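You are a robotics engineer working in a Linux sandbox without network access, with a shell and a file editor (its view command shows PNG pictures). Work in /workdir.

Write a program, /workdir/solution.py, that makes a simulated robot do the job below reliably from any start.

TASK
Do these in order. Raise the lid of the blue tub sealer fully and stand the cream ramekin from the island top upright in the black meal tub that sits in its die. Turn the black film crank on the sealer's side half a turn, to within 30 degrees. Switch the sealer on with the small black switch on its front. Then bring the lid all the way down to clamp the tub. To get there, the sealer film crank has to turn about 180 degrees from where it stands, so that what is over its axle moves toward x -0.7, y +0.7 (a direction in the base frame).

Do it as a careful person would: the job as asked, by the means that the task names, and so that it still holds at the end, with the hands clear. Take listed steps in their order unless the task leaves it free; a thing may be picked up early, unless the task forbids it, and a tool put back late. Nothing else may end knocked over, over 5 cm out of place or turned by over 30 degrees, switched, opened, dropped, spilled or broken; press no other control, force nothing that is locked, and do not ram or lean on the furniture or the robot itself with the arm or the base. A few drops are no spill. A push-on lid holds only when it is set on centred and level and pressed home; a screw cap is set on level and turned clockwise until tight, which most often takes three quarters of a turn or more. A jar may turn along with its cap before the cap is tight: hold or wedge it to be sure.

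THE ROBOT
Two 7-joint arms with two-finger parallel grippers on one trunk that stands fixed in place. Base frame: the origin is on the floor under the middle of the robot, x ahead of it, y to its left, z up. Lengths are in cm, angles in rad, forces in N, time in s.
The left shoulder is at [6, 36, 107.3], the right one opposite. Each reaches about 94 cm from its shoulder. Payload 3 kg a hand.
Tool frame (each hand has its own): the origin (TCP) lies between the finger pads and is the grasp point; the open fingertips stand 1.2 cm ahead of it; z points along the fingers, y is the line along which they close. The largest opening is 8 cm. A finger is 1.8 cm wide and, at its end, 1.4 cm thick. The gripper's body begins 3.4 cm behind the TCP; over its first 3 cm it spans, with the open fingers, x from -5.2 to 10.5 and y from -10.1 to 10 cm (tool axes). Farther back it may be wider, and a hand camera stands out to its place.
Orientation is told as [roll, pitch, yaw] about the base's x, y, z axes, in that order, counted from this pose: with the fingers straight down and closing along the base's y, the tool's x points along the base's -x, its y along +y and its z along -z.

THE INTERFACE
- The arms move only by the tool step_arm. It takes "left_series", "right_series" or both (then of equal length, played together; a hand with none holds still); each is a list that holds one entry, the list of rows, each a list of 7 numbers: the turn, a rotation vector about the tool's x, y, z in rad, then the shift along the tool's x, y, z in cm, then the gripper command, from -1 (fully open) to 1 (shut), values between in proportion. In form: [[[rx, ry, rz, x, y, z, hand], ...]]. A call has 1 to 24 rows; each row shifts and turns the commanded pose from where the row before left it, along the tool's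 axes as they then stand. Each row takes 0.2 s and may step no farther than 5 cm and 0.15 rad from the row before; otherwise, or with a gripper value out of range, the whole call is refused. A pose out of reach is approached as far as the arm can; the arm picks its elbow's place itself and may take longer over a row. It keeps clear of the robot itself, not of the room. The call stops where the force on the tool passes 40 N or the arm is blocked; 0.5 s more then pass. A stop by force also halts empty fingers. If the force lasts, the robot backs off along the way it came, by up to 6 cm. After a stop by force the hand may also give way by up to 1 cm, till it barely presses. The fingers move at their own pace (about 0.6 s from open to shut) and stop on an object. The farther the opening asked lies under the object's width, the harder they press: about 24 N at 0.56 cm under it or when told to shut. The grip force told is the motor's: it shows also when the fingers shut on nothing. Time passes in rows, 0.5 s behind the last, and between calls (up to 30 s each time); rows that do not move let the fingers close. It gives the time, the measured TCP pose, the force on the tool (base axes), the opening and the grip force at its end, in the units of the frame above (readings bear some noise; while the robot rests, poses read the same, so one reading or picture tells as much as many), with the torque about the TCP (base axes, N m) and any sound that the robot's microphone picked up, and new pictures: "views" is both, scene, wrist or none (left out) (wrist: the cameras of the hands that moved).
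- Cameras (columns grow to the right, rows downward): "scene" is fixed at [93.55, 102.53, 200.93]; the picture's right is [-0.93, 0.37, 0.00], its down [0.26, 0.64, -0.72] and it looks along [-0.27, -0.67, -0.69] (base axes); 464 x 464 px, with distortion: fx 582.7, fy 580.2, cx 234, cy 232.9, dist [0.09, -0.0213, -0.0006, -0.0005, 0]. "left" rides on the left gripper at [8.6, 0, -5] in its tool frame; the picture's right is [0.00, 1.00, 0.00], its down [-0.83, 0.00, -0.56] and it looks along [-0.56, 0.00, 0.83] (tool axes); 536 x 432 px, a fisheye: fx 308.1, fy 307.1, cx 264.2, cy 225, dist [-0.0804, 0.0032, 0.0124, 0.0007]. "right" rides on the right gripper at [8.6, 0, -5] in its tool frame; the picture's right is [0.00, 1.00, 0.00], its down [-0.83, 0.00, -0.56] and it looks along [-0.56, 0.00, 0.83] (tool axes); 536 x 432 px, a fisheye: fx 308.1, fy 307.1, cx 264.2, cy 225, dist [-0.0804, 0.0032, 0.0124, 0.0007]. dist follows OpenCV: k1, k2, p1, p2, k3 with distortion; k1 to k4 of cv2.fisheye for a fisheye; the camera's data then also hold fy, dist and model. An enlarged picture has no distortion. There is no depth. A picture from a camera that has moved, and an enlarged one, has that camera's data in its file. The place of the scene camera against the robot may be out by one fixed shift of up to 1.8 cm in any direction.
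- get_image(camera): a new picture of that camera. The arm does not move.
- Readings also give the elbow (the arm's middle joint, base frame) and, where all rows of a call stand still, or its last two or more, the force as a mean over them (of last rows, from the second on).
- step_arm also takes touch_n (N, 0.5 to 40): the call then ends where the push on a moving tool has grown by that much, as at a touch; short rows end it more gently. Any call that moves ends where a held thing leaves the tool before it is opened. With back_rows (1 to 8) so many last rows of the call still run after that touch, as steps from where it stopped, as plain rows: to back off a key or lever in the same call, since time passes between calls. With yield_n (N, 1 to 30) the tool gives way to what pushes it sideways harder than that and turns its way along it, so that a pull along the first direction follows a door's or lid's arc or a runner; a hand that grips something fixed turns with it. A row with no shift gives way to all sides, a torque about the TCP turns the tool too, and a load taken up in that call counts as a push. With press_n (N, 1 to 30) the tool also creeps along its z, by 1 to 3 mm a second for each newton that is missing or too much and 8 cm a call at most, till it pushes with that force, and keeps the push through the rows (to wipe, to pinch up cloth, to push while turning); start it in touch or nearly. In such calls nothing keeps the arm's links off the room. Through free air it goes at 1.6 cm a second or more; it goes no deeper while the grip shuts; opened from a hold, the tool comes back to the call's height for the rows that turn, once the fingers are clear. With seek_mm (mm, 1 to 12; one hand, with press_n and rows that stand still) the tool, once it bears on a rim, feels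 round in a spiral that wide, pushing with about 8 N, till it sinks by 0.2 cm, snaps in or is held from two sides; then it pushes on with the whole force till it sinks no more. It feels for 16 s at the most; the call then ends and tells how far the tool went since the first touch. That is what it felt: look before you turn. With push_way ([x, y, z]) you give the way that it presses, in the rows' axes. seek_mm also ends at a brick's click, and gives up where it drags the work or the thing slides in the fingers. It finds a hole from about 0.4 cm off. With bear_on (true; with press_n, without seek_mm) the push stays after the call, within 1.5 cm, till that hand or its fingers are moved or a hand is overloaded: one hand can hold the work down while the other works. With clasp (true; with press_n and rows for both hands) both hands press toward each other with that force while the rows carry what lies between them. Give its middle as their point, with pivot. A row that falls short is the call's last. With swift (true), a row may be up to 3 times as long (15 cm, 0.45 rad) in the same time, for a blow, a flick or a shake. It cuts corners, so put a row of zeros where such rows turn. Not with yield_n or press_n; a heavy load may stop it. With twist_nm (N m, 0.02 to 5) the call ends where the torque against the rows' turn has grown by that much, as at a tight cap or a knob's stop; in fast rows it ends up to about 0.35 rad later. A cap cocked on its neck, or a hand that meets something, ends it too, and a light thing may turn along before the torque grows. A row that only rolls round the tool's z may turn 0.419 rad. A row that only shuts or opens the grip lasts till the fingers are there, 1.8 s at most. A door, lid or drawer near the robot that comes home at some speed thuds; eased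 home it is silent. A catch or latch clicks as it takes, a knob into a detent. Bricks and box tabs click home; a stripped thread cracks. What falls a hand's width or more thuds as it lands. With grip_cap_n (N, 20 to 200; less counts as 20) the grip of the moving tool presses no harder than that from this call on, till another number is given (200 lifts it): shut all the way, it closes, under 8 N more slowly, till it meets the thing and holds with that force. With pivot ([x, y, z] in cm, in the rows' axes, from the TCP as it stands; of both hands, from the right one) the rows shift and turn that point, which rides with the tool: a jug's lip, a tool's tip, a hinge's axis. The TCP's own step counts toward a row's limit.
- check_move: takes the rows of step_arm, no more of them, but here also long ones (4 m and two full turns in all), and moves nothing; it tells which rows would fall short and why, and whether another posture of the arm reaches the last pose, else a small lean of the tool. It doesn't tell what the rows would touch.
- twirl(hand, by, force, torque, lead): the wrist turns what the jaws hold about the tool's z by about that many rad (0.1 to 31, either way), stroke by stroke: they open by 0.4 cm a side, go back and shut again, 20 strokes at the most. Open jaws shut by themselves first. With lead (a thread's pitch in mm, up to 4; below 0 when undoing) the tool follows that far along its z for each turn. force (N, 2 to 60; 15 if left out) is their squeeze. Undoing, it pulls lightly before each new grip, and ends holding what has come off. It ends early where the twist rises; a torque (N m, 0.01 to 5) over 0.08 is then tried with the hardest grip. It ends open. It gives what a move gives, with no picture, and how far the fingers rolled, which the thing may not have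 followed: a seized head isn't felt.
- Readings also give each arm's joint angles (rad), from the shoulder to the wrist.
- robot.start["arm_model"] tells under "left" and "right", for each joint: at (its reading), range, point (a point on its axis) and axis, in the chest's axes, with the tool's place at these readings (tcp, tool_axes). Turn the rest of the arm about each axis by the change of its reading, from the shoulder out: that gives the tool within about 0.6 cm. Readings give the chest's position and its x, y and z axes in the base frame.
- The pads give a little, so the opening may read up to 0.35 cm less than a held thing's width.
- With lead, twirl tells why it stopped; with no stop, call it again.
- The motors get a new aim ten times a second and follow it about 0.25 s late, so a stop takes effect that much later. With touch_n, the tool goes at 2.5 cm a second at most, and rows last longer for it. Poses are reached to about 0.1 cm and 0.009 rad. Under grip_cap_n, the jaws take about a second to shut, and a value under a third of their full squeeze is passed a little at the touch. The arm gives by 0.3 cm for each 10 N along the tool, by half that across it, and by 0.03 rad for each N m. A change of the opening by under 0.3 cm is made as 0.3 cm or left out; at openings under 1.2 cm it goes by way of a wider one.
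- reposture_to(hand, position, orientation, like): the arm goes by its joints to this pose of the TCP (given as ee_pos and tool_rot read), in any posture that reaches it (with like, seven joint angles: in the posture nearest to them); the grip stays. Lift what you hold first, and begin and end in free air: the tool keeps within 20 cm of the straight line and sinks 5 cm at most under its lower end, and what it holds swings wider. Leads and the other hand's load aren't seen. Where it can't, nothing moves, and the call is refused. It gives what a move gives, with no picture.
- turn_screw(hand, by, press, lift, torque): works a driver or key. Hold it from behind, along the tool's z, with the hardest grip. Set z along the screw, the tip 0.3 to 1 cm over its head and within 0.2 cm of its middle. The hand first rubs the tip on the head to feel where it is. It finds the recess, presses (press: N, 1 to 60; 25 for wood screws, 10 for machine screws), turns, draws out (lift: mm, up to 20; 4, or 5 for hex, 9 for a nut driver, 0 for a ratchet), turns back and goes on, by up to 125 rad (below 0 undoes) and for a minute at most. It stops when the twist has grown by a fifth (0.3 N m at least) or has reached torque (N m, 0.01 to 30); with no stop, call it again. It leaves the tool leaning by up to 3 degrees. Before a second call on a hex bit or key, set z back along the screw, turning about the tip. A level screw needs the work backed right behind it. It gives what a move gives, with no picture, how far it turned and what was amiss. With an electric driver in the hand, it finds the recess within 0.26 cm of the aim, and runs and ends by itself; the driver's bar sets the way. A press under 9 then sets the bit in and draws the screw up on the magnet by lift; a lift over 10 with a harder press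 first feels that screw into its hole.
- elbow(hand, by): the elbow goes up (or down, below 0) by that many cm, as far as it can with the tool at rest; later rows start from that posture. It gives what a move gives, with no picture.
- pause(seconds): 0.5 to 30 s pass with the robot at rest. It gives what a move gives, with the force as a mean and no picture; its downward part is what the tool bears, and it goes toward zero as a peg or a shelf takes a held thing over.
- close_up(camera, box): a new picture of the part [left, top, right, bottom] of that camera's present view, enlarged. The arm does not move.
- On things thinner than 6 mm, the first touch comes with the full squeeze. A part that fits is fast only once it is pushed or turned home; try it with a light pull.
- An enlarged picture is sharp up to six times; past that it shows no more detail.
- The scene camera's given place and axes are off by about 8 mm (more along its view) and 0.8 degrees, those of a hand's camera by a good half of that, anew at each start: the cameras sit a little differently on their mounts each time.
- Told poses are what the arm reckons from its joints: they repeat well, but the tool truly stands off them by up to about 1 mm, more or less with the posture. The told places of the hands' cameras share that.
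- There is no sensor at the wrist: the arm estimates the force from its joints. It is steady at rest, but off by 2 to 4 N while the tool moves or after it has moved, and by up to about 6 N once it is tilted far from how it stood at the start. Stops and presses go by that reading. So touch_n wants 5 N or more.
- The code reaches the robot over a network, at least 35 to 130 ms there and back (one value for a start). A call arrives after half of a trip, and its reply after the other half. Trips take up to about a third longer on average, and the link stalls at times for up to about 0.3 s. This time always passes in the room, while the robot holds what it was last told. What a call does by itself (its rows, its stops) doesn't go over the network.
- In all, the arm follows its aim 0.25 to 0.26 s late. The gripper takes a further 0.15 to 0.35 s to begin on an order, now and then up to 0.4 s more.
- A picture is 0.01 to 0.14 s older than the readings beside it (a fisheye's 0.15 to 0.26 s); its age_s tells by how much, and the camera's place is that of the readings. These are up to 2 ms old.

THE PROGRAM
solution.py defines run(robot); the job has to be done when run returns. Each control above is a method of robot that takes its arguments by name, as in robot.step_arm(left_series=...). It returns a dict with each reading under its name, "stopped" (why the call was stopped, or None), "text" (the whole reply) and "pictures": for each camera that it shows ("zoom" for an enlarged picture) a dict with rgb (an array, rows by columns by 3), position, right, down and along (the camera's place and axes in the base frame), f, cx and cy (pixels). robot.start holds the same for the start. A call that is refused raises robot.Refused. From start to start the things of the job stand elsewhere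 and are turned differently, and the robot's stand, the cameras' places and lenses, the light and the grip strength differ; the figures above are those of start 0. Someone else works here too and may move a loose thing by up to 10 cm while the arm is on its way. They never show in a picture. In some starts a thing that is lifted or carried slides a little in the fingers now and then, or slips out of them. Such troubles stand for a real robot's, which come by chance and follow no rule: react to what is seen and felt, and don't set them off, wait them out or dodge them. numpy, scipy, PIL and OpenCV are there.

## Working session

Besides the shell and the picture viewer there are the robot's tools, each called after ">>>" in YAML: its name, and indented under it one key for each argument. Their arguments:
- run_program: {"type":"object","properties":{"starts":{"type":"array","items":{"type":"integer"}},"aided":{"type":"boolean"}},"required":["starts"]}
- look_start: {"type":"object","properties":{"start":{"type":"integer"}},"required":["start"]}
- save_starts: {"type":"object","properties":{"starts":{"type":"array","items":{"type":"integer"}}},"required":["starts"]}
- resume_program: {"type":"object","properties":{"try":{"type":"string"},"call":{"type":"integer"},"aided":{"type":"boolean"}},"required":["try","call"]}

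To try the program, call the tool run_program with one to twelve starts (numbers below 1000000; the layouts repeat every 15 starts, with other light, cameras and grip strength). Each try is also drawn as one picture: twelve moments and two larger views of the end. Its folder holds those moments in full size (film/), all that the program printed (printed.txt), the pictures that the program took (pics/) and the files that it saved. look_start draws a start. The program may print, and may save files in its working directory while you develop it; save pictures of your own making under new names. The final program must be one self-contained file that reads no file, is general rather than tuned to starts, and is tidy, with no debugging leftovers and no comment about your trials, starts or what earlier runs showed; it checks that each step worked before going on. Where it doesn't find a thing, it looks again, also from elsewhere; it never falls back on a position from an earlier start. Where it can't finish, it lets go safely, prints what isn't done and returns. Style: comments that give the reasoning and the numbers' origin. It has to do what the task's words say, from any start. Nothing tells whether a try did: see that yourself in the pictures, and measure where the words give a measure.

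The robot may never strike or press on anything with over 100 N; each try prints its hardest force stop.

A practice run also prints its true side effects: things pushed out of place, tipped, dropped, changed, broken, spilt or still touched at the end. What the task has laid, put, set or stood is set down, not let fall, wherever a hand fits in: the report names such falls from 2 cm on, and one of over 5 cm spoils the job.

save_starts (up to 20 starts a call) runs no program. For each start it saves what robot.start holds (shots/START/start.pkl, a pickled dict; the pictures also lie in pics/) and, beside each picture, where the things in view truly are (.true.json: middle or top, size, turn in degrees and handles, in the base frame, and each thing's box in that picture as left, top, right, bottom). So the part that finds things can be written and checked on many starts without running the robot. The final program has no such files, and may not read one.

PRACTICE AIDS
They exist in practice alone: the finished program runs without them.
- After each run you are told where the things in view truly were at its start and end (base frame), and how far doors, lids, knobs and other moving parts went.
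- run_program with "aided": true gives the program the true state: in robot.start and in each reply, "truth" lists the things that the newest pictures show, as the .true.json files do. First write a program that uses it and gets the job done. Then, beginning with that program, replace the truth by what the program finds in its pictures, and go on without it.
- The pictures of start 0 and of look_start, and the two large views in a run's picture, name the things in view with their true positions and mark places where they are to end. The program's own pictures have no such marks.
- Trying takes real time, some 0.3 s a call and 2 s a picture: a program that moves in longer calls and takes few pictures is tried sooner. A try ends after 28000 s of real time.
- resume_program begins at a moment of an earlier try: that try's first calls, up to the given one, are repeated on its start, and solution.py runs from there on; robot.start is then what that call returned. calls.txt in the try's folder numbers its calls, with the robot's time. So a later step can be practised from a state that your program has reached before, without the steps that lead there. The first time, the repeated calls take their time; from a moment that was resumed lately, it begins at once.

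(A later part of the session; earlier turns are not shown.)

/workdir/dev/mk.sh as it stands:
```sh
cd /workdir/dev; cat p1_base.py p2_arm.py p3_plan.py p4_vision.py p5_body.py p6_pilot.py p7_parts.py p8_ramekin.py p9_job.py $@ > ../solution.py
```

```bash
cd /workdir && sh dev/mk.sh && wc -l solution.py && awk 'length>100{print FILENAME": "FNR": "length}' solution.py; python -c "import solution; print('ok')"; python -m pyflakes solution.py 2>/dev/null || echo "no pyflakes"; ls dev runs | head -80
```

```text
1410 solution.py
ok
no pyflakes
dev:
core.py
dbg.py
e1.py
e10.py
e2.py
e3.py
e4.py
e5.py
e6.py
e7.py
e8.py
e9.py
kin.py
meas.py
mk.sh
mock.py
mont.py
o1.txt
o2.txt
old_job.py
p1_base.py
p2_arm.py
p3_plan.py
p4_vision.py
p5_body.py
p6_job.py
p6_pilot.py
p7_parts.py
p8_old.txt
p8_ramekin.py
p9_job.py
t_13.py
t_13b.py
t_13c.py
t_ang.py
t_ang2.py
t_ang3.py
t_cal.py
t_col.py
t_cr.py
t_cr2.py
t_dbg.py
t_e9.py
t_env.py
t_fit.py
t_in.py
t_j.py
t_lean.py
t_mv.py
t_mv2.py
t_ov.py
t_ov2.py
t_ov3.py
t_plan.py
t_ram.py
t_rim.py
t_see.py
t_seen.py
t_st.py
t_sum.py
t_sv.py
t_sv2.py
t_sw2.py
t_sw3.py
t_sw4.py
t_sw5.py
t_sweep.py
tt.py
xk.py
xlib.py

runs:
002_start1
003_start1
004_start1
005_start1
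006_start8
009_start0
009_start1
```

```bash
cd /workdir && sed -n 1,520p solution.py
```

```text
"""Load a tub sealer: lid up, ramekin in, film crank half a turn, switch on, lid clamped.

The sealer is bolted down, so it is located once, precisely, and its lid, crank and switch
are then worked along their known arcs.  For every move many grasps are tried on a model of
the arms and the room, and the one with the most room to spare is taken.  Every step is
checked by feel and in a picture before the next one begins.

Lengths are in cm and forces in N.  Joint angles are in rad, all other angles in degrees.
A pose is a 4 x 4 matrix.
"""
from collections import namedtuple
from contextlib import suppress
from functools import cache
from itertools import combinations

import cv2
import numpy as np
from scipy.ndimage import gaussian_filter, maximum_filter
from scipy.optimize import least_squares
from scipy.spatial.transform import Rotation


class Failure(Exception):
    """A step did not work; the text says why."""


class Miss(Failure):
    """An attempt did not work, but another one may."""


# --------------------------------------------------------------------------------------
# Poses.  Every function broadcasts, so that many candidates are handled at once.
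# --------------------------------------------------------------------------------------

X, Y, Z = 0, 1, 2


def shift(x, y, z):
    offset = np.stack(np.broadcast_arrays(x, y, z), -1)
    pose = np.tile(np.eye(4), offset.shape[:-1] + (1, 1))
    pose[..., :3, 3] = offset
    return pose


def spin(axis, degrees):
    angle = np.radians(degrees)
    pose = np.tile(np.eye(4), np.shape(angle) + (1, 1))
    i, j = (axis + 1) % 3, (axis + 2) % 3
    pose[..., i, i] = pose[..., j, j] = np.cos(angle)
    pose[..., j, i] = np.sin(angle)
    pose[..., i, j] = -np.sin(angle)
    return pose


def make_pose(position, axes):
    pose = shift(*position)
    pose[:3, :3] = axes
    return pose


def apply(pose, points):
    """Points (m, 3) given in the pose's frame, in the frame that the pose is given in."""
    return np.asarray(points) @ np.swapaxes(pose[..., :3, :3], -1, -2) + pose[..., None, :3, 3]


def place_of(pose):
    return pose[..., :3, 3]


def dot(a, b):
    return (a * b).sum(-1)


def length(vectors):
    return np.sqrt(dot(vectors, vectors))


def grid(*values):
    """Every combination of the values, as one flat array for each argument."""
    return [axis.ravel().astype(float) for axis in np.meshgrid(*values, indexing="ij")]


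def steps(first, last, longest):
    """Evenly spaced values from first to last, no farther apart than longest."""
    return np.linspace(first, last, max(1, int(np.ceil(abs(last - first) / longest))) + 1)


# --------------------------------------------------------------------------------------
# The things of the job, as measured in close-up pictures.
# Sealer frame: origin on the island top under the sealer's middle, x along the lid's hinge
# (the crank is on the -x side), y toward the front, z up.
# --------------------------------------------------------------------------------------

ISLAND_TOP = 88.0                   # base frame; a first guess that the close look refines
LABEL_MIDDLE = (0.0, 11.15, 1.45)   # the yellow label on the lid, lid frame
LABEL_HALF = np.array([5.45, 2.0])
LID_REST, LID_OPEN = 3.0, 85.0      # resting on the tub, and at its back stop; clamped is 0
LID_BAR = (0.0, 26.15, 0.2)         # middle of the handle's bar, lid frame
CRANK_GRIP = (-18.2, 0.0, 3.4)      # 1.1 cm from the end of the 5 cm long grip, crank frame
SWITCH_THROW = 50.0                 # the lever points 25 degrees down when off, 25 up when on
# Switch frame.  The lever is 2.7 cm long; fingers here stay short of what may lie before its end.
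SWITCH_HOLD = (0.0, 2.05, 0.0)
DISPLAY = shift(2.7, 15, 3.65) @ spin(X, -90)       # on the front, z outward
TUB_FLOOR = (0.0, 3.0, 6.9)         # middle of the tub's floor
TUB_RIM = 11.0                      # height of the tub's flange
RAMEKIN_RADIUS, RAMEKIN_HEIGHT, RAMEKIN_WALL = 4.3, 4.0, 0.35
RAMEKIN_TAPER = 8.0                 # its wall leans outward


def lid_frame(angle):
    return shift(0, -9.2, 13.5) @ spin(X, angle)


def crank_frame(angle):
    """Angles count in the asked sense: from the top over the front to the bottom."""
    return shift(0, -13.7, 9.0) @ spin(X, -angle)


def switch_frame(angle):
    return shift(10.0, 15.0, 3.6) @ spin(X, angle - SWITCH_THROW / 2)


# Solids as (lowest corner, highest corner) in the sealer frame.
FIXED_SOLIDS = {
    "island": ((-20.4, -21, -88), (150, 80, 0)),
    "housing": ((-13, -16.3, 0), (13, 15, 6)),
    "die": ((-13.1, -8, 6), (13.1, 11.8, 10.7)),
    "tub flange": ((-9.6, -4.1, 10), (9.6, 10.1, TUB_RIM)),
    # The tub's walls, which matter to fingers that go inside; it is 16 x 11 cm at their height.
    "tub's near end": ((-9, -3.5, 7), (-8, 9.5, TUB_RIM)),
    "tub's far end": ((8, -3.5, 7), (9, 9.5, TUB_RIM)),
    "tub's back": ((-9, -3.5, 7), (9, -2.5, TUB_RIM)),
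    "tub's front": ((-9, 8.5, 7), (9, 9.5, TUB_RIM)),
    "film roll": ((-13.1, -16.4, 6), (13.1, -8.2, 13)),
    "switch": ((9.3, 15, 2), (10.7, 17.8, 5.2)),
    # Flat things (thermometer, cloth) may lie anywhere on the island top.
    "flat things": ((-20.4, 15, 0), (40, 80, 2.9)),
    # The island beyond the sealer is crowded, with things that get taller farther out.
    "low things": ((14.5, -21, 0), (40, 19, 4.2)),
    "printer": ((18, -21, 0), (40, 10, 12)),
    "socket": ((23, -24, 0), (40, -11, 28)),
    "tall things": ((31, -21, 0), (150, 80, 31)),
}
LID_SOLIDS = {      # lid frame
    "lid": ((-12.2, -0.3, -2.7), (12.2, 21.9, 1.3)),
    "lid bar": ((-6.6, 25.3, -0.7), (6.6, 27.1, 1.1)),
    "near leg": ((-6.6, 21.9, -0.7), (-4.9, 27.1, 1.1)),
    "far leg": ((4.9, 21.9, -0.7), (6.6, 27.1, 1.1)),
}
CRANK_SOLIDS = {    # crank frame
    "crank arm": ((-14.4, -1, -1.6), (-13, 1, 4.2)),
    "crank grip": ((-19.4, -0.9, 2.5), (-14.2, 0.9, 4.3)),
}
RAMEKIN_SOLIDS = {"ramekin": ((-20.4, 15, 0), (40, 80, RAMEKIN_HEIGHT))}     # wherever it is moved
UNKNOWN_ROOM = ((20, -200, 0), (200, 200, 120))     # base frame, until the sealer is found
ROBOT_SOLIDS = {    # base frame
    "platform": ((-25, -51, 0), (18, 51, 74)),
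    "mast": ((-23, -4, 74), (-15, 4, 220)),
    "behind": ((-130, -200, 0), (-30, 200, 250)),           # never looked at, so kept out of
}


# --------------------------------------------------------------------------------------
# The arms.  The link lengths are the distances between the joint points of arm_model.
# --------------------------------------------------------------------------------------

HANDS = ("left", "right")
OTHER = {"left": "right", "right": "left"}
SHOULDER = {"left": np.array([6, 36, 107.3]), "right": np.array([6, -36, 107.3])}
UPPER_ARM, FOREARM, ELBOW_OFFSET, WRIST_OFFSET, WRIST_TO_TCP = 31.6, 38.4, 8.25, 8.8, 20.7
# For each joint: quarter turns about x, then the offsets along x and z from the joint before.
LINKS = ((0, 0, 0), (-1, 0, 0), (1, 0, UPPER_ARM), (1, ELBOW_OFFSET, 0),
         (-1, -ELBOW_OFFSET, FOREARM), (1, 0, 0), (1, WRIST_OFFSET, WRIST_TO_TCP))
# A joint's angle in that chain is its reading times JOINT_SIGN plus JOINT_ZERO.
JOINT_SIGN = {"left": np.array([-1, 1, -1, -1, -1, -1, -1]),
              "right": np.array([1, 1, 1, -1, 1, -1, 1])}
JOINT_ZERO = np.array([0, 0, 0, 0, 0, np.pi, np.pi])
# The ranges of arm_model, but with joint 4 stopping short of the stretched arm (0.47).
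JOINT_LOW = np.array([-2.86, -1.72, -2.86, 0.55, -2.86, -0.57, -3.64])
JOINT_HIGH = np.array([2.86, 1.72, 2.86, 3.03, 2.86, 3.12, 2.07])
# Folded up over its own shoulder, fingers down, 55 cm over the island.
PARKED = np.array([0.0, -0.65, 0.0, 1.6, 0.0, 2.19, 0.0])

# Balls that cover the right arm's links, fitted to pictures: joint frame, x, y, z, radius.
ARM_BALLS = np.array([
    (0, 0, 0, -27, 8), (0, 0, 0, -15, 6), (0, 0, -7.5, 0, 5.6), (1, 0, 0, 7.5, 5.6),
    (1, 0, -8, 1, 6), (1, 0, -15, 0, 5.8), (2, 0, 0, -9, 6), (2, 4, 2.5, -4, 6.2),
    (2, 8.25, 5.6, 0, 5.8), (3, 0, 0, 5.6, 5.8), (3, -4.5, 4, 2.5, 6.2), (3, -8.25, 9, 0, 6),
    (4, 0, 0, -23, 5.8), (4, 0, 4.5, -18, 4.8), (4, 0, 7.5, -13, 3.8), (4, 0, 8.5, -7, 4),
    (4, 0, 8.3, 0, 5), (5, 0, 0, 0, 5.4), (5, 4.5, 0, 0, 5.2), (5, 8.8, 3.6, 0, 4.8),
    (5, 8.8, -1, 0, 4.8), (6, 0, 0, -13.5, 4.8), (6, 0, -6.5, -12.3, 3)])
FIXED_BALLS, UPPER_BALLS, WRIST_BALLS = 4, 8, 16    # where the list passes to the next part
BALL_FRAMES = ARM_BALLS[:, 0].astype(int)
# The left arm is the right one's mirror image; sideways is y or z by turns, frame by frame.
BALL_PLACES = {"right": ARM_BALLS[:, 1:4],
               "left": ARM_BALLS[:, 1:4] * np.array([(1, -1, 1), (1, 1, -1)])[BALL_FRAMES % 2]}
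# Tool frame: x, y, z, radius.  The body, the block on its back, the plug (on one side or the
# other), the camera's bracket and the camera.
HAND_BALLS = np.array(
    [(x, y, z, 1.2) for y in range(-9, 10, 2) for z in (-4.5, -6.8, -9.1) for x in (-0.9, 0.9)]
    + [(-4.3, y, z, 1.0) for y in (-1.3, 1.3) for z in (-4.3, -7.5)]
    + [(0, -8.8, -10.8, 1.5), (0, 8.8, -10.8, 1.5), (5.5, 0, -8.2, 1.3), (8.8, 0, -6.3, 2.2)])
FULL_OPENING = 8.0


def finger_balls(opening):
    return np.array([(0, side * (opening / 2 + y), z, radius) for side in (-1, 1)
                     for y, z, radius in ((0.7, 0.35, 0.95), (0.9, -1, 1.0), (1.6, -2.5, 1.2))])


def joint_frames(hand, joints):
    """The poses (..., 7, 4, 4) of the seven joint frames; the last one is the tool's."""
    angles = joints * JOINT_SIGN[hand] + JOINT_ZERO
    cos, sin = np.cos(angles), np.sin(angles)
    frames = np.zeros(angles.shape + (4, 4))
    frames[..., 3, 3] = 1
    (x, y, z), origin = np.eye(3), SHOULDER[hand]
    for i, (quarter, along_x, along_z) in enumerate(LINKS):
        if quarter:
            y, z = quarter * z, -quarter * y
        origin = origin + along_x * x + along_z * z
        c, s = cos[..., i, None], sin[..., i, None]
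        x, y = c * x + s * y, c * y - s * x
        for column, vector in enumerate((x, y, z, origin)):
            frames[..., i, :3, column] = vector
    return frames


def postures(hand, pose, last_joint):
    """The four postures (..., 4, 7) that reach a pose with joint 7 given; NaN where none does.

    Joint 7 fixes the wrist point.  The triangle of shoulder, elbow and wrist then gives
    joint 4 and the forearm's angle to the line from wrist to shoulder.  Two values of
    joint 6 give that angle, and for each the upper arm can be aimed in two ways.
    """
    a7 = (last_joint * JOINT_SIGN[hand][6] + JOINT_ZERO[6])[..., None]
    x6 = pose[..., :3, X] * np.cos(a7) - pose[..., :3, Y] * np.sin(a7)
    y6 = -pose[..., :3, Z]
    line = SHOULDER[hand] - (place_of(pose) + WRIST_TO_TCP * y6 - WRIST_OFFSET * x6)
    span = length(line)
    line = line / span[..., None]
    upper, upper_skew = np.hypot(UPPER_ARM, ELBOW_OFFSET), np.arctan2(ELBOW_OFFSET, UPPER_ARM)
    fore, fore_skew = np.hypot(FOREARM, ELBOW_OFFSET), np.arctan2(ELBOW_OFFSET, FOREARM)
    found = []
    with np.errstate(invalid="ignore", divide="ignore"):
        at_wrist = np.arccos((span**2 + fore**2 - upper**2) / (2 * span * fore)) + fore_skew
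        at_elbow = np.arccos((upper**2 + fore**2 - span**2) / (2 * upper * fore))
        a4 = at_elbow - np.pi - upper_skew - fore_skew
        sin4, cos4 = np.sin(a4)[..., None], np.cos(a4)[..., None]
        along_x, along_y = -dot(x6, line), -dot(y6, line)
        spread = np.arccos(np.cos(at_wrist) / np.hypot(along_x, along_y))
        for a6 in (np.arctan2(along_x, along_y) + side * spread for side in (1, -1)):
            sin6, cos6 = np.sin(a6)[..., None], np.cos(a6)[..., None]
            z5, x5 = sin6 * x6 + cos6 * y6, cos6 * x6 - sin6 * y6
            x4 = line - dot(line, z5)[..., None] * z5
            x4 /= length(x4)[..., None]
            a5 = np.arctan2(-dot(x5, np.cross(x4, z5)), dot(x5, x4))
            z3, x3 = sin4 * x4 + cos4 * z5, cos4 * x4 - sin4 * z5
            for side in (1, -1):
                a2 = side * np.arccos(z3[..., Z])
                a1 = np.arctan2(side * z3[..., Y], side * z3[..., X])
                outward = np.cos(a1) * x3[..., X] + np.sin(a1) * x3[..., Y]
                a3 = np.arctan2(np.cos(a1) * x3[..., Y] - np.sin(a1) * x3[..., X],
                                np.cos(a2) * outward - np.sin(a2) * x3[..., Z])
                found.append(np.stack(np.broadcast_arrays(a1, a2, a3, a4, a5, a6, a7[..., 0]), -1))
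    joints = (np.stack(found, -2) - JOINT_ZERO) * JOINT_SIGN[hand]
    middle = (JOINT_LOW + JOINT_HIGH) / 2
    return (joints - middle + np.pi) % (2 * np.pi) - np.pi + middle


def track(hand, joints, goals):
    """Where step_arm takes the joints (n, 7) for goals nearby: it moves them least."""
    for _ in range(2):
        frames = joint_frames(hand, joints)
        tool, axes = frames[:, -1], frames[:, :, :3, Z] * JOINT_SIGN[hand][:, None]
        levers = (place_of(tool)[:, None] - place_of(frames)) / 100
        rates = np.concatenate([np.cross(axes, levers), axes], -1)
        turn = np.cross(tool[:, :3, :3], goals[:, :3, :3], axis=1).sum(-1) / 2
        error = np.concatenate([(place_of(goals) - place_of(tool)) / 100, turn], -1)
        normal = np.swapaxes(rates, 1, 2) @ rates + 1e-7 * np.eye(6)
        joints = joints + (rates @ np.linalg.solve(normal, error[..., None]))[..., 0]
    return joints


def joint_margin(joints):
    """How far the joint nearest to its end is from it; below 0 for a posture that is none."""
    return np.nan_to_num(np.minimum(joints - JOINT_LOW, JOINT_HIGH - joints).min(-1), nan=-1.0)


def arm_centres(hand, frames):
    links = frames[..., BALL_FRAMES, :3, :]
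    return (links[..., :3] @ BALL_PLACES[hand][..., None])[..., 0] + links[..., 3]


def whole_arm_balls(hand, joints):
    """The balls (n, 4) of links, hand and fingers in the base frame."""
    frames = joint_frames(hand, joints)
    tool = np.vstack([HAND_BALLS, finger_balls(FULL_OPENING)])
    return np.vstack([np.c_[arm_centres(hand, frames), ARM_BALLS[:, 4]],
                      np.c_[apply(frames[-1], tool[:, :3]), tool[:, 3]]])


# --------------------------------------------------------------------------------------
# Planning.  The robot does not keep clear of the room, so every move is checked here.
# --------------------------------------------------------------------------------------

# Gaps that count as ample for fingers, hand and arm: the first two cover the errors of
# locating; the arm also needs room because its elbow's place is only predicted.
AMPLE_GAPS = np.array([0.5, 1.5, 4.0])
LEAST_ROOM = 0.4            # the least share of those gaps that is accepted
TRAVEL_GAP = 4.0            # kept on the way from one job to the next
AMPLE_MARGIN, LEAST_MARGIN = 0.35, 0.1      # from the joints' ends
LONGEST_JOINT_STEP = 0.4    # between poses of a path; more means a singular posture is near

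Plan = namedtuple("Plan", "score hand choice path joints")


def solid(frame, corners, swell=0.0):
    """A box as (the pose that takes base points to its middle and axes, its half sizes)."""
    low, high = np.array(corners, float)
    return np.linalg.inv(frame @ shift(*(low + high) / 2)), (high - low) / 2 + swell


def gap_to_solids(centres, radii, solids):
    """The least gap between balls (..., m) and boxes; below 0 where they overlap."""
    points = centres.reshape(-1, 3).T.astype(np.float32)
    nearest = np.full(points.shape[1], np.inf, np.float32)
    for inverse, half in solids:
        inverse = inverse.astype(np.float32)
        outside = np.abs(inverse[:3, :3] @ points + inverse[:3, 3:])
        outside -= half.astype(np.float32)[:, None]
        nearest = np.minimum(nearest, (np.maximum(outside, 0) ** 2).sum(0))
    return (np.sqrt(nearest).reshape(centres.shape[:-1]) - radii).min(-1)


def gap_to_balls(centres, radii, others, other_radii):
    squares = (dot(centres, centres)[..., None] + dot(others, others)[..., None, :]
               - 2 * centres @ np.swapaxes(others, -1, -2))
    return (np.sqrt(np.maximum(squares, 0)) - radii[:, None] - other_radii).min((-1, -2))


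def tool_gaps(poses, solids, opening, touched=()):
    """The gaps (..., 2) of fingers and hand; the fingers may come close to what is touched."""
    fingers = finger_balls(opening)
    untouched = [box for name, box in solids.items() if name not in touched]
    return np.stack([gap_to_solids(apply(poses, fingers[:, :3]), fingers[:, 3], untouched),
                     gap_to_solids(apply(poses, HAND_BALLS[:, :3]), HAND_BALLS[:, 3],
                                   solids.values())], -1)


def arm_gap(hand, joints, solids, other_arm):
    """The arm's gap to the room, to the other arm and to its own upper part."""
    frames = joint_frames(hand, joints)
    centres, radii = arm_centres(hand, frames), ARM_BALLS[:, 4]
    corners = np.vstack([HAND_BALLS[::7], HAND_BALLS[-3:], finger_balls(FULL_OPENING)[::3]])
    centres = np.concatenate([centres, apply(frames[..., -1, :, :], corners[:, :3])], -2)
    radii = np.concatenate([radii, corners[:, 3] + 1.0])
    moving, upper, wrist = slice(FIXED_BALLS, None), slice(UPPER_BALLS), slice(WRIST_BALLS, None)
    links = slice(FIXED_BALLS, len(ARM_BALLS))
    return np.minimum.reduce([
        gap_to_solids(centres[..., links, :], radii[links], solids.values()),
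        gap_to_balls(centres[..., moving, :], radii[moving], other_arm[:, :3], other_arm[:, 3]),
        gap_to_balls(centres[..., wrist, :], radii[wrist], centres[..., upper, :], radii[upper])])


def plan_paths(hand, now, other_arm, paths, scenes, opening, touched, costs):
    """Rate the candidate paths (c, t, 4, 4) for one hand; gives the feasible ones, best first.

    scenes holds the solids for each of the t poses.  The arm travels to a path's first pose
    by its joints, so it may begin in any posture; from there it follows by step_arm.
    """
    longest = np.hypot(UPPER_ARM, ELBOW_OFFSET) + np.hypot(FOREARM, ELBOW_OFFSET) + WRIST_OFFSET
    wrists = place_of(paths) - WRIST_TO_TCP * paths[..., :3, Z]
    choice = np.flatnonzero((length(wrists - SHOULDER[hand]).max(1) < longest) & (costs < np.inf))
    room = np.full(len(paths), np.inf)
    for t, solids in enumerate(scenes):
        gaps = tool_gaps(paths[choice, t], solids, opening, touched)
        room[choice] = np.minimum(room[choice], (gaps / AMPLE_GAPS[:2]).min(-1))
        choice = choice[room[choice] > LEAST_ROOM]

    joints = postures(hand, paths[choice, :1], np.linspace(JOINT_LOW[6], JOINT_HIGH[6], 24)[1:-1])
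    usable = joint_margin(joints) > LEAST_MARGIN
    choice, joints = choice[np.nonzero(usable)[0]], joints[usable][:, None]
    for t in range(1, len(scenes)):
        ahead = track(hand, joints[:, -1], paths[choice, t])
        usable = ((joint_margin(ahead) > LEAST_MARGIN)
                  & (np.abs(ahead - joints[:, -1]).max(-1) < LONGEST_JOINT_STEP))
        choice, joints = choice[usable], np.concatenate([joints, ahead[:, None]], 1)[usable]

    # Room and joint margin count up to what is ample.  Among equals, the path wins that is
    # nearest to the present posture and takes the least joint motion.
    strides = np.abs(np.diff(joints, axis=1, prepend=joints[:, :1])).max(-1)
    cramp = np.maximum(1 - joint_margin(joints).min(1) / AMPLE_MARGIN, 0)
    score = (1 - 2 * cramp**2 - costs[choice] - 0.06 * length(joints[:, 0] - now)
             - 0.05 * strides.sum(1) - strides.max(1))
    room = np.minimum(room[choice], 1)
    plans = []
    order = np.argsort(-(score + 2 * room))
    for batch in np.array_split(order, len(order) // 300 + 1):
        for t, solids in enumerate(scenes):
            gap = arm_gap(hand, joints[batch, t], solids, other_arm)
            room[batch] = np.minimum(room[batch], gap / AMPLE_GAPS[2])
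            batch = batch[room[batch] > LEAST_ROOM]
        plans += [Plan(score[i] + 2 * room[i], hand, choice[i], paths[choice[i]], joints[i])
                  for i in batch]
        if sum(room[batch] == 1) > 20:      # the later batches cannot beat these
            break
    return sorted(plans, key=lambda plan: -plan.score)


def plan_route(hand, start, goal, solids, other_arm, opening):
    """Postures to pass on a clear way by the joints, the goal included; None if there is none.

    Where the straight way is blocked, two trees of postures grow from its ends until they
    meet; the way through them is then pulled tight.
    """
    def gaps(joints):
        tool = tool_gaps(joint_frames(hand, joints)[:, -1], solids, opening).min(-1)
        return np.minimum(tool, arm_gap(hand, joints, solids, other_arm))

    def between(first, last, stride):
        return np.linspace(first, last, int(length(last - first) / stride) + 2)

    def clear(way):
        # Near an end, the gap that the end itself has must do; it has to grow from there.
        needed = (end_gaps - 0.3 + 4 * length(way[:, None] - ends)).min(1)
        return gaps(way) > np.minimum(needed, TRAVEL_GAP)

    def grow(tree, target):
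        """Add a branch that goes toward the target while that is clear; tells if it got there."""
        branch = min(tree, key=lambda branch: length(branch[-1] - target))
        way = between(branch[-1], target, 0.04)
        free = np.argmin(np.append(clear(way), False))
        tree.append(branch + [target if free == len(way) else way[int(0.7 * free)]])
        return free == len(way)

    def tighten(route):
        marks = np.vstack([between(*leg, 0.2)[:-1] for leg in zip(route, route[1:])] + route[-1:])
        route = [marks[0]]
        while len(marks) > 1:
            farthest = next((i for i in range(len(marks) - 1, 1, -1)
                             if clear(between(marks[0], marks[i], 0.04)).all()), 1)
            marks = marks[farthest:]
            route.append(marks[0])
        return route

    ends = np.array([start, goal])
    end_gaps = gaps(ends)
    trees = [[start]], [[goal]]
    random = np.random.default_rng(0)
    for turn in range(1500):
        mine, other = trees[turn % 2], trees[1 - turn % 2]
        if grow(other, mine[-1][-1]):
            route = trees[0][-1] + trees[1][-1][-2::-1]
            return tighten(tighten(route[::-1])[::-1])[1:]
        # Targets lie about the straight way, drawn toward the folded posture, which is roomy.
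        target = start + np.clip(random.uniform(-0.5, 1.5), 0, 1) * (goal - start)
        target += random.uniform(0, 0.6) * (PARKED - target) * [0, 1, 0, 1, 0, 1, 0]
        target += random.uniform(0.05, 0.3 + turn / 1000) * random.normal(size=7)
        grow(other, np.clip(target, JOINT_LOW + LEAST_MARGIN, JOINT_HIGH - LEAST_MARGIN))
    return None


# --------------------------------------------------------------------------------------
# Seeing.  Pictures are resampled onto the plane where a thing is looked for, so that all
# cameras are treated alike and sizes are known in cm.
# --------------------------------------------------------------------------------------

# The cameras' places as told: the spread of their errors in cm and in rad, for each axis.
CAMERA_SPREAD = {"scene": (1.0, 0.012), "left": (0.4, 0.007), "right": (0.4, 0.007)}
CAMERAS = tuple(CAMERA_SPREAD)
HAND_CAMERA = shift(8.6, 0, -5) @ spin(Y, -34) @ spin(Z, 90)        # tool frame


class View:
    """A picture with its camera's model.

    The correction makes up for the error of the camera's mount, the gains for its colour cast.
    """

    def __init__(self, camera, picture, correction, gains):
        self.camera = camera
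        self.rgb = (picture["rgb"] * gains).astype(np.float32)
        self.size = np.array(self.rgb.shape[1::-1])
        self.told = make_pose(picture["position"],
                              np.c_[picture["right"], picture["down"], picture["along"]])
        self.pose = self.told @ correction
        self.focal = np.array([picture["f"], picture.get("fy", picture["f"])])
        self.centre = np.array([picture["cx"], picture["cy"]])
        self.fisheye = picture.get("model") == "fisheye"
        k = picture.get("dist", np.zeros(5))
        # The tangential terms of the scene camera shift a point by under half a pixel.
        self.bend = [*k[3::-1], 1] if self.fisheye else [k[4], k[1], k[0], 1]

    def project(self, points):
        """The pixels of points in the base frame; NaN for those far outside of the view."""
        local = (points - place_of(self.pose)) @ self.pose[:3, :3]
        sideways = length(local[..., :2]) + 1e-9
        angle = np.arctan2(sideways, local[..., Z])
        angle = np.where(angle < 1.35, angle, np.nan)
        radius = angle if self.fisheye else np.tan(angle)
        radius = radius * np.maximum(np.polyval(self.bend, radius**2), 0.8)
        return self.centre + self.focal * local[..., :2] * (radius / sideways)[..., None]

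    def rays(self, pixels):
        """The directions of pixels, camera frame."""
        flat = (pixels - self.centre) / self.focal
        bent = radius = length(flat) + 1e-9
        for _ in range(8):
            radius = bent / np.polyval(self.bend, radius**2)
        angle = radius if self.fisheye else np.arctan(radius)
        sideways = flat * (np.sin(angle) / bent)[..., None]
        return np.concatenate([sideways, np.cos(angle)[..., None]], -1)

    def colours(self, points):
        """The colours (rows, columns, 3) at points (rows, columns, 3); NaN outside of the view."""
        pixels = np.nan_to_num(self.project(points), nan=-9).astype(np.float32)
        return cv2.remap(self.rgb, np.clip(pixels, -9, 9999), None, cv2.INTER_LINEAR,
                         borderValue=(np.nan,) * 3)
```

```bash
cd /workdir && sed -n 520,960p solution.py
```

```text
    def flatten(self, plane, half_x, half_y, cell):
        """The picture on a frame's x-y plane, and the place (x, y) in it of every cell."""
        x, y = np.meshgrid(np.arange(-half_x, half_x, cell), np.arange(-half_y, half_y, cell))
        return self.colours(apply(plane, np.stack([x, y, 0 * x], -1))), np.stack([x, y], -1)


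def grey_gains(picture):
    """Gains that make the bulk of a picture of the room (floor tiles and steel) neutral."""
    bulk = np.median(picture["rgb"].reshape(-1, 3), axis=0) + 5.0
    return bulk.mean() / bulk


def yellowness(rgb):
    """0.15 to 0.3 for the label, near 0 for steel and floor."""
    return (np.minimum(rgb[..., 0], rgb[..., 1]) - rgb[..., 2]) / (rgb.sum(-1) + 30)


def blueness(rgb):
    """+1 for the sealer's paint, whose blue outweighs its red by 0.1 to 0.2, and -1 for grey."""
    return np.clip(((rgb[..., 2] - rgb[..., 0]) / (rgb.sum(-1) + 30) - 0.07) / 0.04, -1, 1)


def painted_parts(lid, crank):
    """What a camera sees of the sealer, as (frame, box, +1 if it is blue and -1 if not)."""
    fixed, lid, crank = np.eye(4), lid_frame(lid), crank_frame(crank)
    return [(fixed, FIXED_SOLIDS["housing"], 1), (fixed, FIXED_SOLIDS["die"], -1),
            (fixed, ((-13, -16.3, 6), (-12, -8.2, 13)), 1),                 # the two cheeks
            (fixed, ((12, -16.3, 6), (13, -8.2, 13)), 1),
            (fixed, ((-12, -15.5, 7.2), (12, -11.9, 10.8)), -1),            # the film
            (lid, ((-12, 0.4, -1.4), (12, 21.7, 1.1)), 1),
            (lid, ((-11, 1.5, -2.5), (11, 21, -1.4)), -1),                  # the hot plate
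            (lid, ((-6.3, 25.3, -0.6), (6.3, 27, 1.0)), -1),                # the handle's bar
            (crank, ((-14.2, -0.7, -1.6), (-13.2, 0.7, 3.8)), -1),          # the crank's arm
            (crank, ((-19.3, -0.8, 2.6), (-14.2, 0.8, 4.2)), -1)]           # and its grip


def paint_match(view, guesses):
    """How well the blue in a picture fits each guess (sealer frame, lid angle, crank angle).

    Rays are cast at the sealer's boxes; the score is the share of the picture that is blue
    where the guess says so, less the share that is not.
    """
    pixels = np.stack(grid(*(range(2, size, 4) for size in view.size)), -1).astype(int)
    rgb = cv2.blur(view.rgb, (3, 3))[pixels[:, 1], pixels[:, 0]]
    seen, excess = blueness(rgb), rgb[:, 2] - rgb[:, 0]
    if seen.max() == 1:
        # Black parts mirror the paint's hue, but at under a third of its strength.
        seen[excess < 0.35 * np.median(excess[seen == 1])] = -1
    rays = view.rays(pixels)
    scores = []
    for sealer, lid, crank in guesses:
        nearest, blue = np.full(len(rays), np.inf), np.zeros(len(rays), bool)
        for frame, box, paint in painted_parts(lid, crank):
            camera = np.linalg.inv(sealer @ frame) @ view.pose
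            ways = camera[:3, :3] @ rays.T + 1e-12
            sides = (np.array(box) - place_of(camera))[..., None] / ways
            enter, leave = sides.min(0).max(0), sides.max(0).min(0)
            hit = (enter < leave) & (enter > 0) & (enter < nearest)
            nearest[hit], blue[hit] = enter[hit], paint > 0
        scores.append(np.mean(seen * blue))
    return np.array(scores)


def label_frame(sealer):
    return sealer @ lid_frame(LID_REST) @ shift(*LABEL_MIDDLE)


def find_label(view, plane, reach, cell):
    """The frame of the yellow label within reach of a plane's origin, or None.

    The label's size and the blue around it tell it from other yellow things.  The frame may
    be turned by half a turn; of the two, it is the one nearer to the plane's own x.
    """
    rgb, places = view.flatten(plane, reach, reach, cell)
    yellow = (yellowness(rgb) > 0.09).astype(np.uint8)
    for outline in cv2.findContours(yellow, cv2.RETR_EXTERNAL, cv2.CHAIN_APPROX_SIMPLE)[0]:
        middle, sides, angle = cv2.minAreaRect(outline)
        if np.any(np.abs(np.sort(sides)[::-1] * cell - 2 * LABEL_HALF) > (1.8, 1.2)):
            continue
        angle = (angle + 90 * (sides[0] < sides[1]) + 90) % 180 - 90
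        label = plane @ shift(*(places[0, 0] + cell * np.array(middle)), 0) @ spin(Z, angle)
        around, spots = view.flatten(label, 8, 5, 0.5)
        if np.mean(blueness(around)[np.any(np.abs(spots) > LABEL_HALF + 1, -1)] > 0) > 0.6:
            return label
    return None


def find_sealer(views):
    """The sealer's frame to about 2 cm from pictures of the whole place, or None."""
    level = shift(50, 0, ISLAND_TOP + place_of(label_frame(np.eye(4)))[Z])
    labels = [find_label(view, level, 110, 0.25) for view in views]
    ahead = shift(0, -place_of(label_frame(np.eye(4)))[Y], ISLAND_TOP - level[Z, 3])
    guesses = [(label @ spin(Z, turn) @ ahead, LID_REST, 0)
               for label in labels if label is not None for turn in (0, 180)]
    if not guesses:
        return None
    return guesses[np.argmax(sum(paint_match(view, guesses) for view in views))][0]


def label_edges(view, sealer):
    """Rays (4, n, 3) to points on the label's edges at -x, +x, -y and +y, or None."""
    label = find_label(view, label_frame(sealer), 11, 0.05)
    if label is None:
        return None
    across = np.linspace(-0.4, 0.4, 81)
    rays = []
    for axis, side in ((X, -1), (X, 1), (Y, -1), (Y, 1)):
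        points = np.zeros((12, len(across), 3))
        points[..., axis] = side * (LABEL_HALF[axis] + across)
        points[..., 1 - axis] = np.linspace(-0.85, 0.85, 12)[:, None] * LABEL_HALF[1 - axis]
        rgb = view.colours(apply(label, points))
        drop = -gaussian_filter(rgb[..., 0] - rgb[..., 2], (0, 3), order=(0, 1), mode="nearest")
        if not np.all(drop.max(1) > 0):
            return None
        weight = np.maximum(drop - drop.max(1, keepdims=True) / 2, 0)
        edge = (weight[..., None] * points).sum(1) / weight.sum(1)[:, None]
        rays.append(view.rays(view.project(apply(label, edge))))
    return np.array(rays)


def small_pose(values):
    return make_pose(values[:3], Rotation.from_rotvec(values[3:]).as_matrix())


def fit_sealer(sealer, sightings):
    """The sealer's frame and the cameras' corrections that fit all (view, edge rays) best.

    A mount's error turns with the hand while the label stays, so views from several sides
    tell the two apart.  Also gives the misfit of each view, in cm.
    """
    cameras = sorted({view.camera for view, _ in sightings})
    # The sealer stands level; its height is held only loosely to that of the island.
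    spreads = np.concatenate([[5, 5, 1, 0.2]] + [np.repeat(CAMERA_SPREAD[c], 3) for c in cameras])
    wanted = np.outer(LABEL_HALF, (-1, 1)).reshape(4, 1)

    def unpack(values):
        values = values * spreads
        corrections = dict(zip(cameras, map(small_pose, values[4:].reshape(-1, 6))))
        return sealer @ small_pose(np.insert(values[:4], 3, (0, 0))), corrections

    def misfits(values):
        frame, corrections = unpack(values)
        for view, rays in sightings:
            camera = np.linalg.inv(label_frame(frame)) @ view.told @ corrections[view.camera]
            ways = rays @ camera[:3, :3].T
            points = place_of(camera) - ways * (camera[Z, 3] / ways[..., Z:])
            yield np.vstack([points[:2, :, X], points[2:, :, Y]]) - wanted

    def residuals(values):
        # The arm's error of up to 1 mm is common to the 12 points of an edge.
        return np.concatenate([values] + [misfit.ravel() / 0.12 for misfit in misfits(values)])

    values = least_squares(residuals, np.zeros(len(spreads))).x
    return *unpack(values), [np.sqrt(np.mean(misfit**2)) for misfit in misfits(values)]


def find_rims(view, plane, half_x, half_y, cell):
    """Where the ramekin's rim may lie on a plane: (score, middle in the base frame), best first.

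    The score is the share of the rim's circle along which edges run with it, less the share
    along which they run across.  It ignores whether the rim is lighter or darker than its
    ground, because on the shiny steel it may be either.
    """
    rgb, places = view.flatten(plane, half_x + RAMEKIN_RADIUS, half_y + RAMEKIN_RADIUS, cell)
    shade = np.log(rgb.mean(-1) + 20)
    slope = np.nan_to_num(gaussian_filter(shade, 0.8, order=(0, 1))
                          + 1j * gaussian_filter(shade, 0.8, order=(1, 0)))
    # Doubling the angle drops the edge's sign; changes under 2 % for each cell are grain.
    edges = slope**2 / (np.abs(slope) ** 2 + 0.02**2)
    reach = int(RAMEKIN_RADIUS / cell) + 3
    y, x = np.mgrid[-reach:reach + 1, -reach:reach + 1] * cell
    ring = np.exp(-0.5 * ((np.hypot(x, y) - RAMEKIN_RADIUS + RAMEKIN_WALL / 2) / 0.15) ** 2)
    ring = ring / ring.sum() * np.exp(2j * np.arctan2(y, x))
    score = sum(cv2.filter2D(part(edges).astype(np.float32), -1, part(ring).copy(),
                             borderType=cv2.BORDER_CONSTANT) for part in (np.real, np.imag))
    peaks = ((score == maximum_filter(score, int(3 / cell))) & (score > 0.15)
             & np.all(np.abs(places) <= (half_x, half_y), -1))
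    middles = apply(plane, np.c_[places[peaks], np.zeros(peaks.sum())])
    return sorted(zip(score[peaks], middles), key=lambda peak: -peak[0])


# --------------------------------------------------------------------------------------
# The robot's controls, in terms of poses.
# --------------------------------------------------------------------------------------

FINGERS_DOWN = spin(Y, 180)     # the pose that the told orientations count from
ROWS_PER_CALL = 24
LIGHT, FIRM = 20, 200           # the ends of the range of grip_cap_n


def roll_pitch_yaw(pose):
    """A tool pose's orientation as it is told; this order stays exact at a pitch of 90 degrees."""
    axes = pose @ FINGERS_DOWN
    yaw = np.arctan2(axes[Y, X], axes[X, X])
    axes = spin(Z, -np.degrees(yaw)) @ axes
    return [np.arctan2(-axes[Y, Z], axes[Y, Y]), np.arctan2(-axes[Z, X], axes[X, X]), yaw]


def turn_between(first, last):
    """The rotation vector that turns one pose into another, in the axes of the first."""
    return Rotation.from_matrix(first[:3, :3].T @ last[..., :3, :3]).as_rotvec()


class Body:
    def __init__(self, robot):
        self.robot = robot
        self.readings = dict(robot.start)
        self.clicks = 0                                         # heard so far
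        # What was last asked for.  Rows count from that pose; under load the tool lags it.
        self.opening = dict.fromkeys(HANDS, FULL_OPENING)
        self.aim = {hand: self.tool(hand) for hand in HANDS}

    def call(self, control, **arguments):
        reply = getattr(self.robot, control)(**arguments)
        self.readings.update(reply)
        sounds = [line for line in reply["text"].splitlines() if "heard" in line]
        self.clicks += sum("click" in line for line in sounds)
        return reply

    def tool(self, hand):
        axes = Rotation.from_euler("xyz", self.readings[hand + "_tool_rot"]).as_matrix()
        return make_pose(self.readings[hand + "_ee_pos"], axes) @ FINGERS_DOWN

    def joints(self, hand):
        return np.array(self.readings[hand + "_joint angles"])

    def force(self, hand):
        return np.array(self.readings[hand + "_ft_force"])

    def width(self, hand):
        return self.readings[hand + "_grip_width"]

    def row(self, hand, turn=(0, 0, 0), offset=(0, 0, 0)):
        command = 1 - 2 * self.opening[hand] / FULL_OPENING
        return [float(value) for value in (*turn, *offset, command)]

    def rows(self, hand, poses, pace, turn_pace):
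        """Rows through the poses, each at most pace cm and turn_pace rad long."""
        rows = []
        for here, goal in zip([self.aim[hand], *poses], poses):
            turn, offset = turn_between(here, goal), place_of(goal) - place_of(here)
            count = int(max(length(offset) / pace, length(turn) / turn_pace)) + 1
            axes = here[:3, :3]
            for _ in range(count):
                rows.append(self.row(hand, turn / count, axes.T @ offset / count))
                axes = axes @ Rotation.from_rotvec(turn / count).as_matrix()
        return rows

    def step(self, hand, rows, **options):
        """Play the rows; gives why they were stopped, or None."""
        for first in range(0, len(rows), ROWS_PER_CALL):
            series = {hand + "_series": [rows[first:first + ROWS_PER_CALL]]}
            stopped = self.call("step_arm", views="none", **series, **options)["stopped"]
            if stopped:
                self.aim[hand] = self.tool(hand)
                return stopped
        return None

    def follow(self, hand, poses, pace=2.5, **options):
        """Move through the poses; gives why the move was stopped, or None."""
        # A row may be 5 cm and 0.15 rad long; shorter ones keep a grip calm.
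        rows = self.rows(hand, poses, pace, 0.1)
        self.aim[hand] = poses[-1]
        return self.step(hand, rows, **options)

    def can_follow(self, hand, poses):
        """Whether the robot itself finds the poses within reach from the present posture."""
        some = np.linspace(0, len(poses) - 1, min(len(poses), ROWS_PER_CALL)).astype(int)
        rows = self.rows(hand, poses[some], np.inf, np.inf)
        return "short" not in self.call("check_move", **{hand + "_series": [rows]})["text"]

    def grip(self, hand, *openings, squeeze=FIRM):
        """Drive the fingers through the openings, 0 to hold; gives why they were stopped."""
        rows = []
        for opening in openings:
            if opening != self.opening[hand]:
                self.opening[hand] = opening
                rows.append(self.row(hand))
        return self.step(hand, rows, grip_cap_n=squeeze)

    def travel(self, hand, route):
        """Go by the joints through the postures; tells whether the last one was reached."""
        for goal in route:
            start = self.joints(hand)
            # Short legs hold the arm to the straight way in joint space that was checked.
            legs = int(np.abs(goal - start).max() / 0.8) + 1
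            for joints in np.linspace(start, goal, legs + 1)[1:]:
                pose = joint_frames(hand, joints)[-1]
                try:
                    reply = self.call("reposture_to", hand=hand, position=place_of(pose).tolist(),
                                      orientation=roll_pitch_yaw(pose), like=joints.tolist())
                except self.robot.Refused:
                    return False
                self.aim[hand] = self.tool(hand)
                if reply["stopped"] or np.abs(self.joints(hand) - joints).max() > 0.25:
                    return False
        return True

    def picture(self, camera):
        return self.call("get_image", camera=camera)["pictures"][camera]


# --------------------------------------------------------------------------------------
# The pilot keeps what is known of the room, takes the arms safely through it and looks.
# --------------------------------------------------------------------------------------


class Pilot:
    def __init__(self, body):
        self.body = body
        self.sealer = None          # its frame in the base frame
        self.doubt = 3.0            # how far that frame may be off
        self.angles = {"lid": LID_REST, "crank": 0.0, "switch": 0.0}
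        self.loaded = False         # whether the ramekin has left the island
        self.shunned = []           # plans that have gone wrong
        self.first_pictures = body.readings["pictures"]
        self.gains = {camera: grey_gains(self.first_pictures[camera]) for camera in CAMERAS}
        self.corrections = dict.fromkeys(CAMERAS, np.eye(4))

    def solids(self, **angles):
        """The room as it is now, or as it will be with the parts at the given angles."""
        solids = {name: solid(np.eye(4), box) for name, box in ROBOT_SOLIDS.items()}
        if self.sealer is None:
            return {**solids, "unknown": solid(np.eye(4), UNKNOWN_ROOM)}
        angles = {**self.angles, **angles}
        groups = [(np.eye(4), FIXED_SOLIDS), (np.eye(4), {} if self.loaded else RAMEKIN_SOLIDS),
                  (lid_frame(angles["lid"]), LID_SOLIDS),
                  (crank_frame(angles["crank"]), CRANK_SOLIDS)]
        return {**solids, **{name: solid(self.sealer @ frame, box, self.doubt)
                             for frame, boxes in groups for name, box in boxes.items()}}

    def parking(self, hand):
        """The folded posture, turned so that the hand keeps away from sealer and other arm."""
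        options = np.tile(PARKED, (7, 1))
        options[:, 0] = np.linspace(-0.9, 0.9, 7)
        places = place_of(joint_frames(hand, options)[:, -1])
        away = 2 * length(places - place_of(self.sealer)) + length(places - SHOULDER[OTHER[hand]])
        return options[np.argmax(away)]

    def travel(self, hand, goal):
        """Go to a posture on a clear way; tells whether it was reached."""
        for _ in range(3):
            other = whole_arm_balls(OTHER[hand], self.body.joints(OTHER[hand]))
            route = plan_route(hand, self.body.joints(hand), goal, self.solids(), other,
                               self.body.opening[hand])
            if route is None:
                return False
            if self.body.travel(hand, route):
                return True
        return False

    def park(self, hand):
        goal = self.parking(hand)
        return np.abs(self.body.joints(hand) - goal).max() < 0.15 or self.travel(hand, goal)

    def plan(self, paths, scenes, opening, touched, costs, hands=HANDS):
        """The plans for either arm to follow one of the paths while the other is parked."""
        plans = []
        for hand in hands:
            other = whole_arm_balls(OTHER[hand], self.parking(OTHER[hand]))
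            plans += plan_paths(hand, self.body.joints(hand), other, paths, scenes, opening,
                                touched, costs)
        return sorted(plans, key=lambda plan: -plan.score)

    def shun(self, plan):
        self.shunned.append(plan)

    def is_shunned(self, plan):
        return any(plan.hand == bad.hand and np.abs(plan.joints[0] - bad.joints[0]).max() < 0.3
                   for bad in self.shunned)

    def begin(self, plans, opening):
        """Go to the start of the best plan that the robot itself agrees with; gives that plan."""
        for _ in range(5 if plans else 0):
            plan = next((plan for plan in plans if not self.is_shunned(plan)), plans[0])
            if (self.park(OTHER[plan.hand]) and self.travel(plan.hand, plan.joints[0])
                    and self.body.can_follow(plan.hand, plan.path)):
                self.body.grip(plan.hand, opening)
                return plan
            self.shun(plan)
        raise Miss("found no clear way for either arm")

    def view(self, camera, picture=None):
        return View(camera, picture or self.body.picture(camera), self.corrections[camera],
                    self.gains[camera])

    def look(self, target, distance, tilts, unlike=(), hands=HANDS):
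        """A hand's view of a frame's origin, from a side that is tilted from the frame's z.

        It differs from the views in unlike as much as it can, in direction and in roll.
        """
        side, tilt, roll = grid(range(0, 360, 45), tilts, range(0, 360, 30))
        # The fingers hide the picture's foot, so the target is put 14 degrees over its middle.
        cameras = (target @ spin(Z, side) @ spin(Y, tilt) @ shift(0, 0, distance) @ spin(Z, roll)
                   @ spin(X, 180 - 14))
        poses = cameras @ np.linalg.inv(HAND_CAMERA)
        costs = tilt / 200
        for view in unlike:
            turned = length(turn_between(view.told, cameras))
            moved = length(place_of(cameras) - place_of(view.told)) / distance
            costs = costs + np.exp(-turned**2 / 3) + np.exp(-moved**2 / 0.3)
        plans = self.plan(poses[:, None], [self.solids()], FULL_OPENING, (), costs, hands)
        return self.view(self.begin(plans, FULL_OPENING).hand)


# --------------------------------------------------------------------------------------
# Working the lid, the crank and the switch.
# --------------------------------------------------------------------------------------

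# A part that turns about a fixed axis.  grasps(angles) gives the ways to hold it: the tool's
# poses (candidates, angles, 4, 4) in the sealer frame and what speaks against each candidate.
# width is what a good grip reads, stride the angle between planned poses, pace a row's length.
# The part is seen best down the z of sight, and then to within slack degrees.
Hinged = namedtuple("Hinged", "name grasps opening width squeeze stride pace touched sight slack")
BACK_OFF = shift(0, 0, np.array([-7.0, -3.5]))


def lid_grasps(angles):
    """The bar is taken at any pitch about it, and with the fingers slanting across it."""
    along, pitch, slant, flip = grid([-2, 2], range(-75, 76, 15), range(-45, 46, 15), [0, 180])
    hold = (shift(*LID_BAR) @ shift(along, 0, 0) @ spin(X, 90 + pitch) @ spin(Y, slant)
            @ spin(Z, flip) @ shift(0, 0, 0.2))
    return lid_frame(angles) @ hold[:, None], 0.5 * (pitch / 60) ** 2 + 0.2 * (slant / 45) ** 2


def crank_grasps(angles):
    """The grip is taken from its end, with the fingers along it or slanting across it.

    The hand best rolls with the crank.  Where it has no room to, the round grip may turn
    between the pads by 45 degrees a stroke, which rolls it 0.7 cm along them at the most.
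    """
    roll, slant, share = grid(range(0, 360, 15), range(-75, 76, 15), [1, 0.5, 0])
    turned = angles - angles[0]
    slip = (1 - share) * abs(turned[-1])
    places = apply(crank_frame(angles), [CRANK_GRIP])[:, 0]
    poses = (shift(*places.T) @ spin(X, roll[:, None] - share[:, None] * turned)
             @ spin(Y, 90 + slant[:, None]))
    costs = 0.2 * np.sin(np.radians(roll + angles[0])) ** 2 + 0.2 * (slant / 60) ** 2 + slip / 100
    return poses, np.where(slip < 50, costs, np.inf)
```

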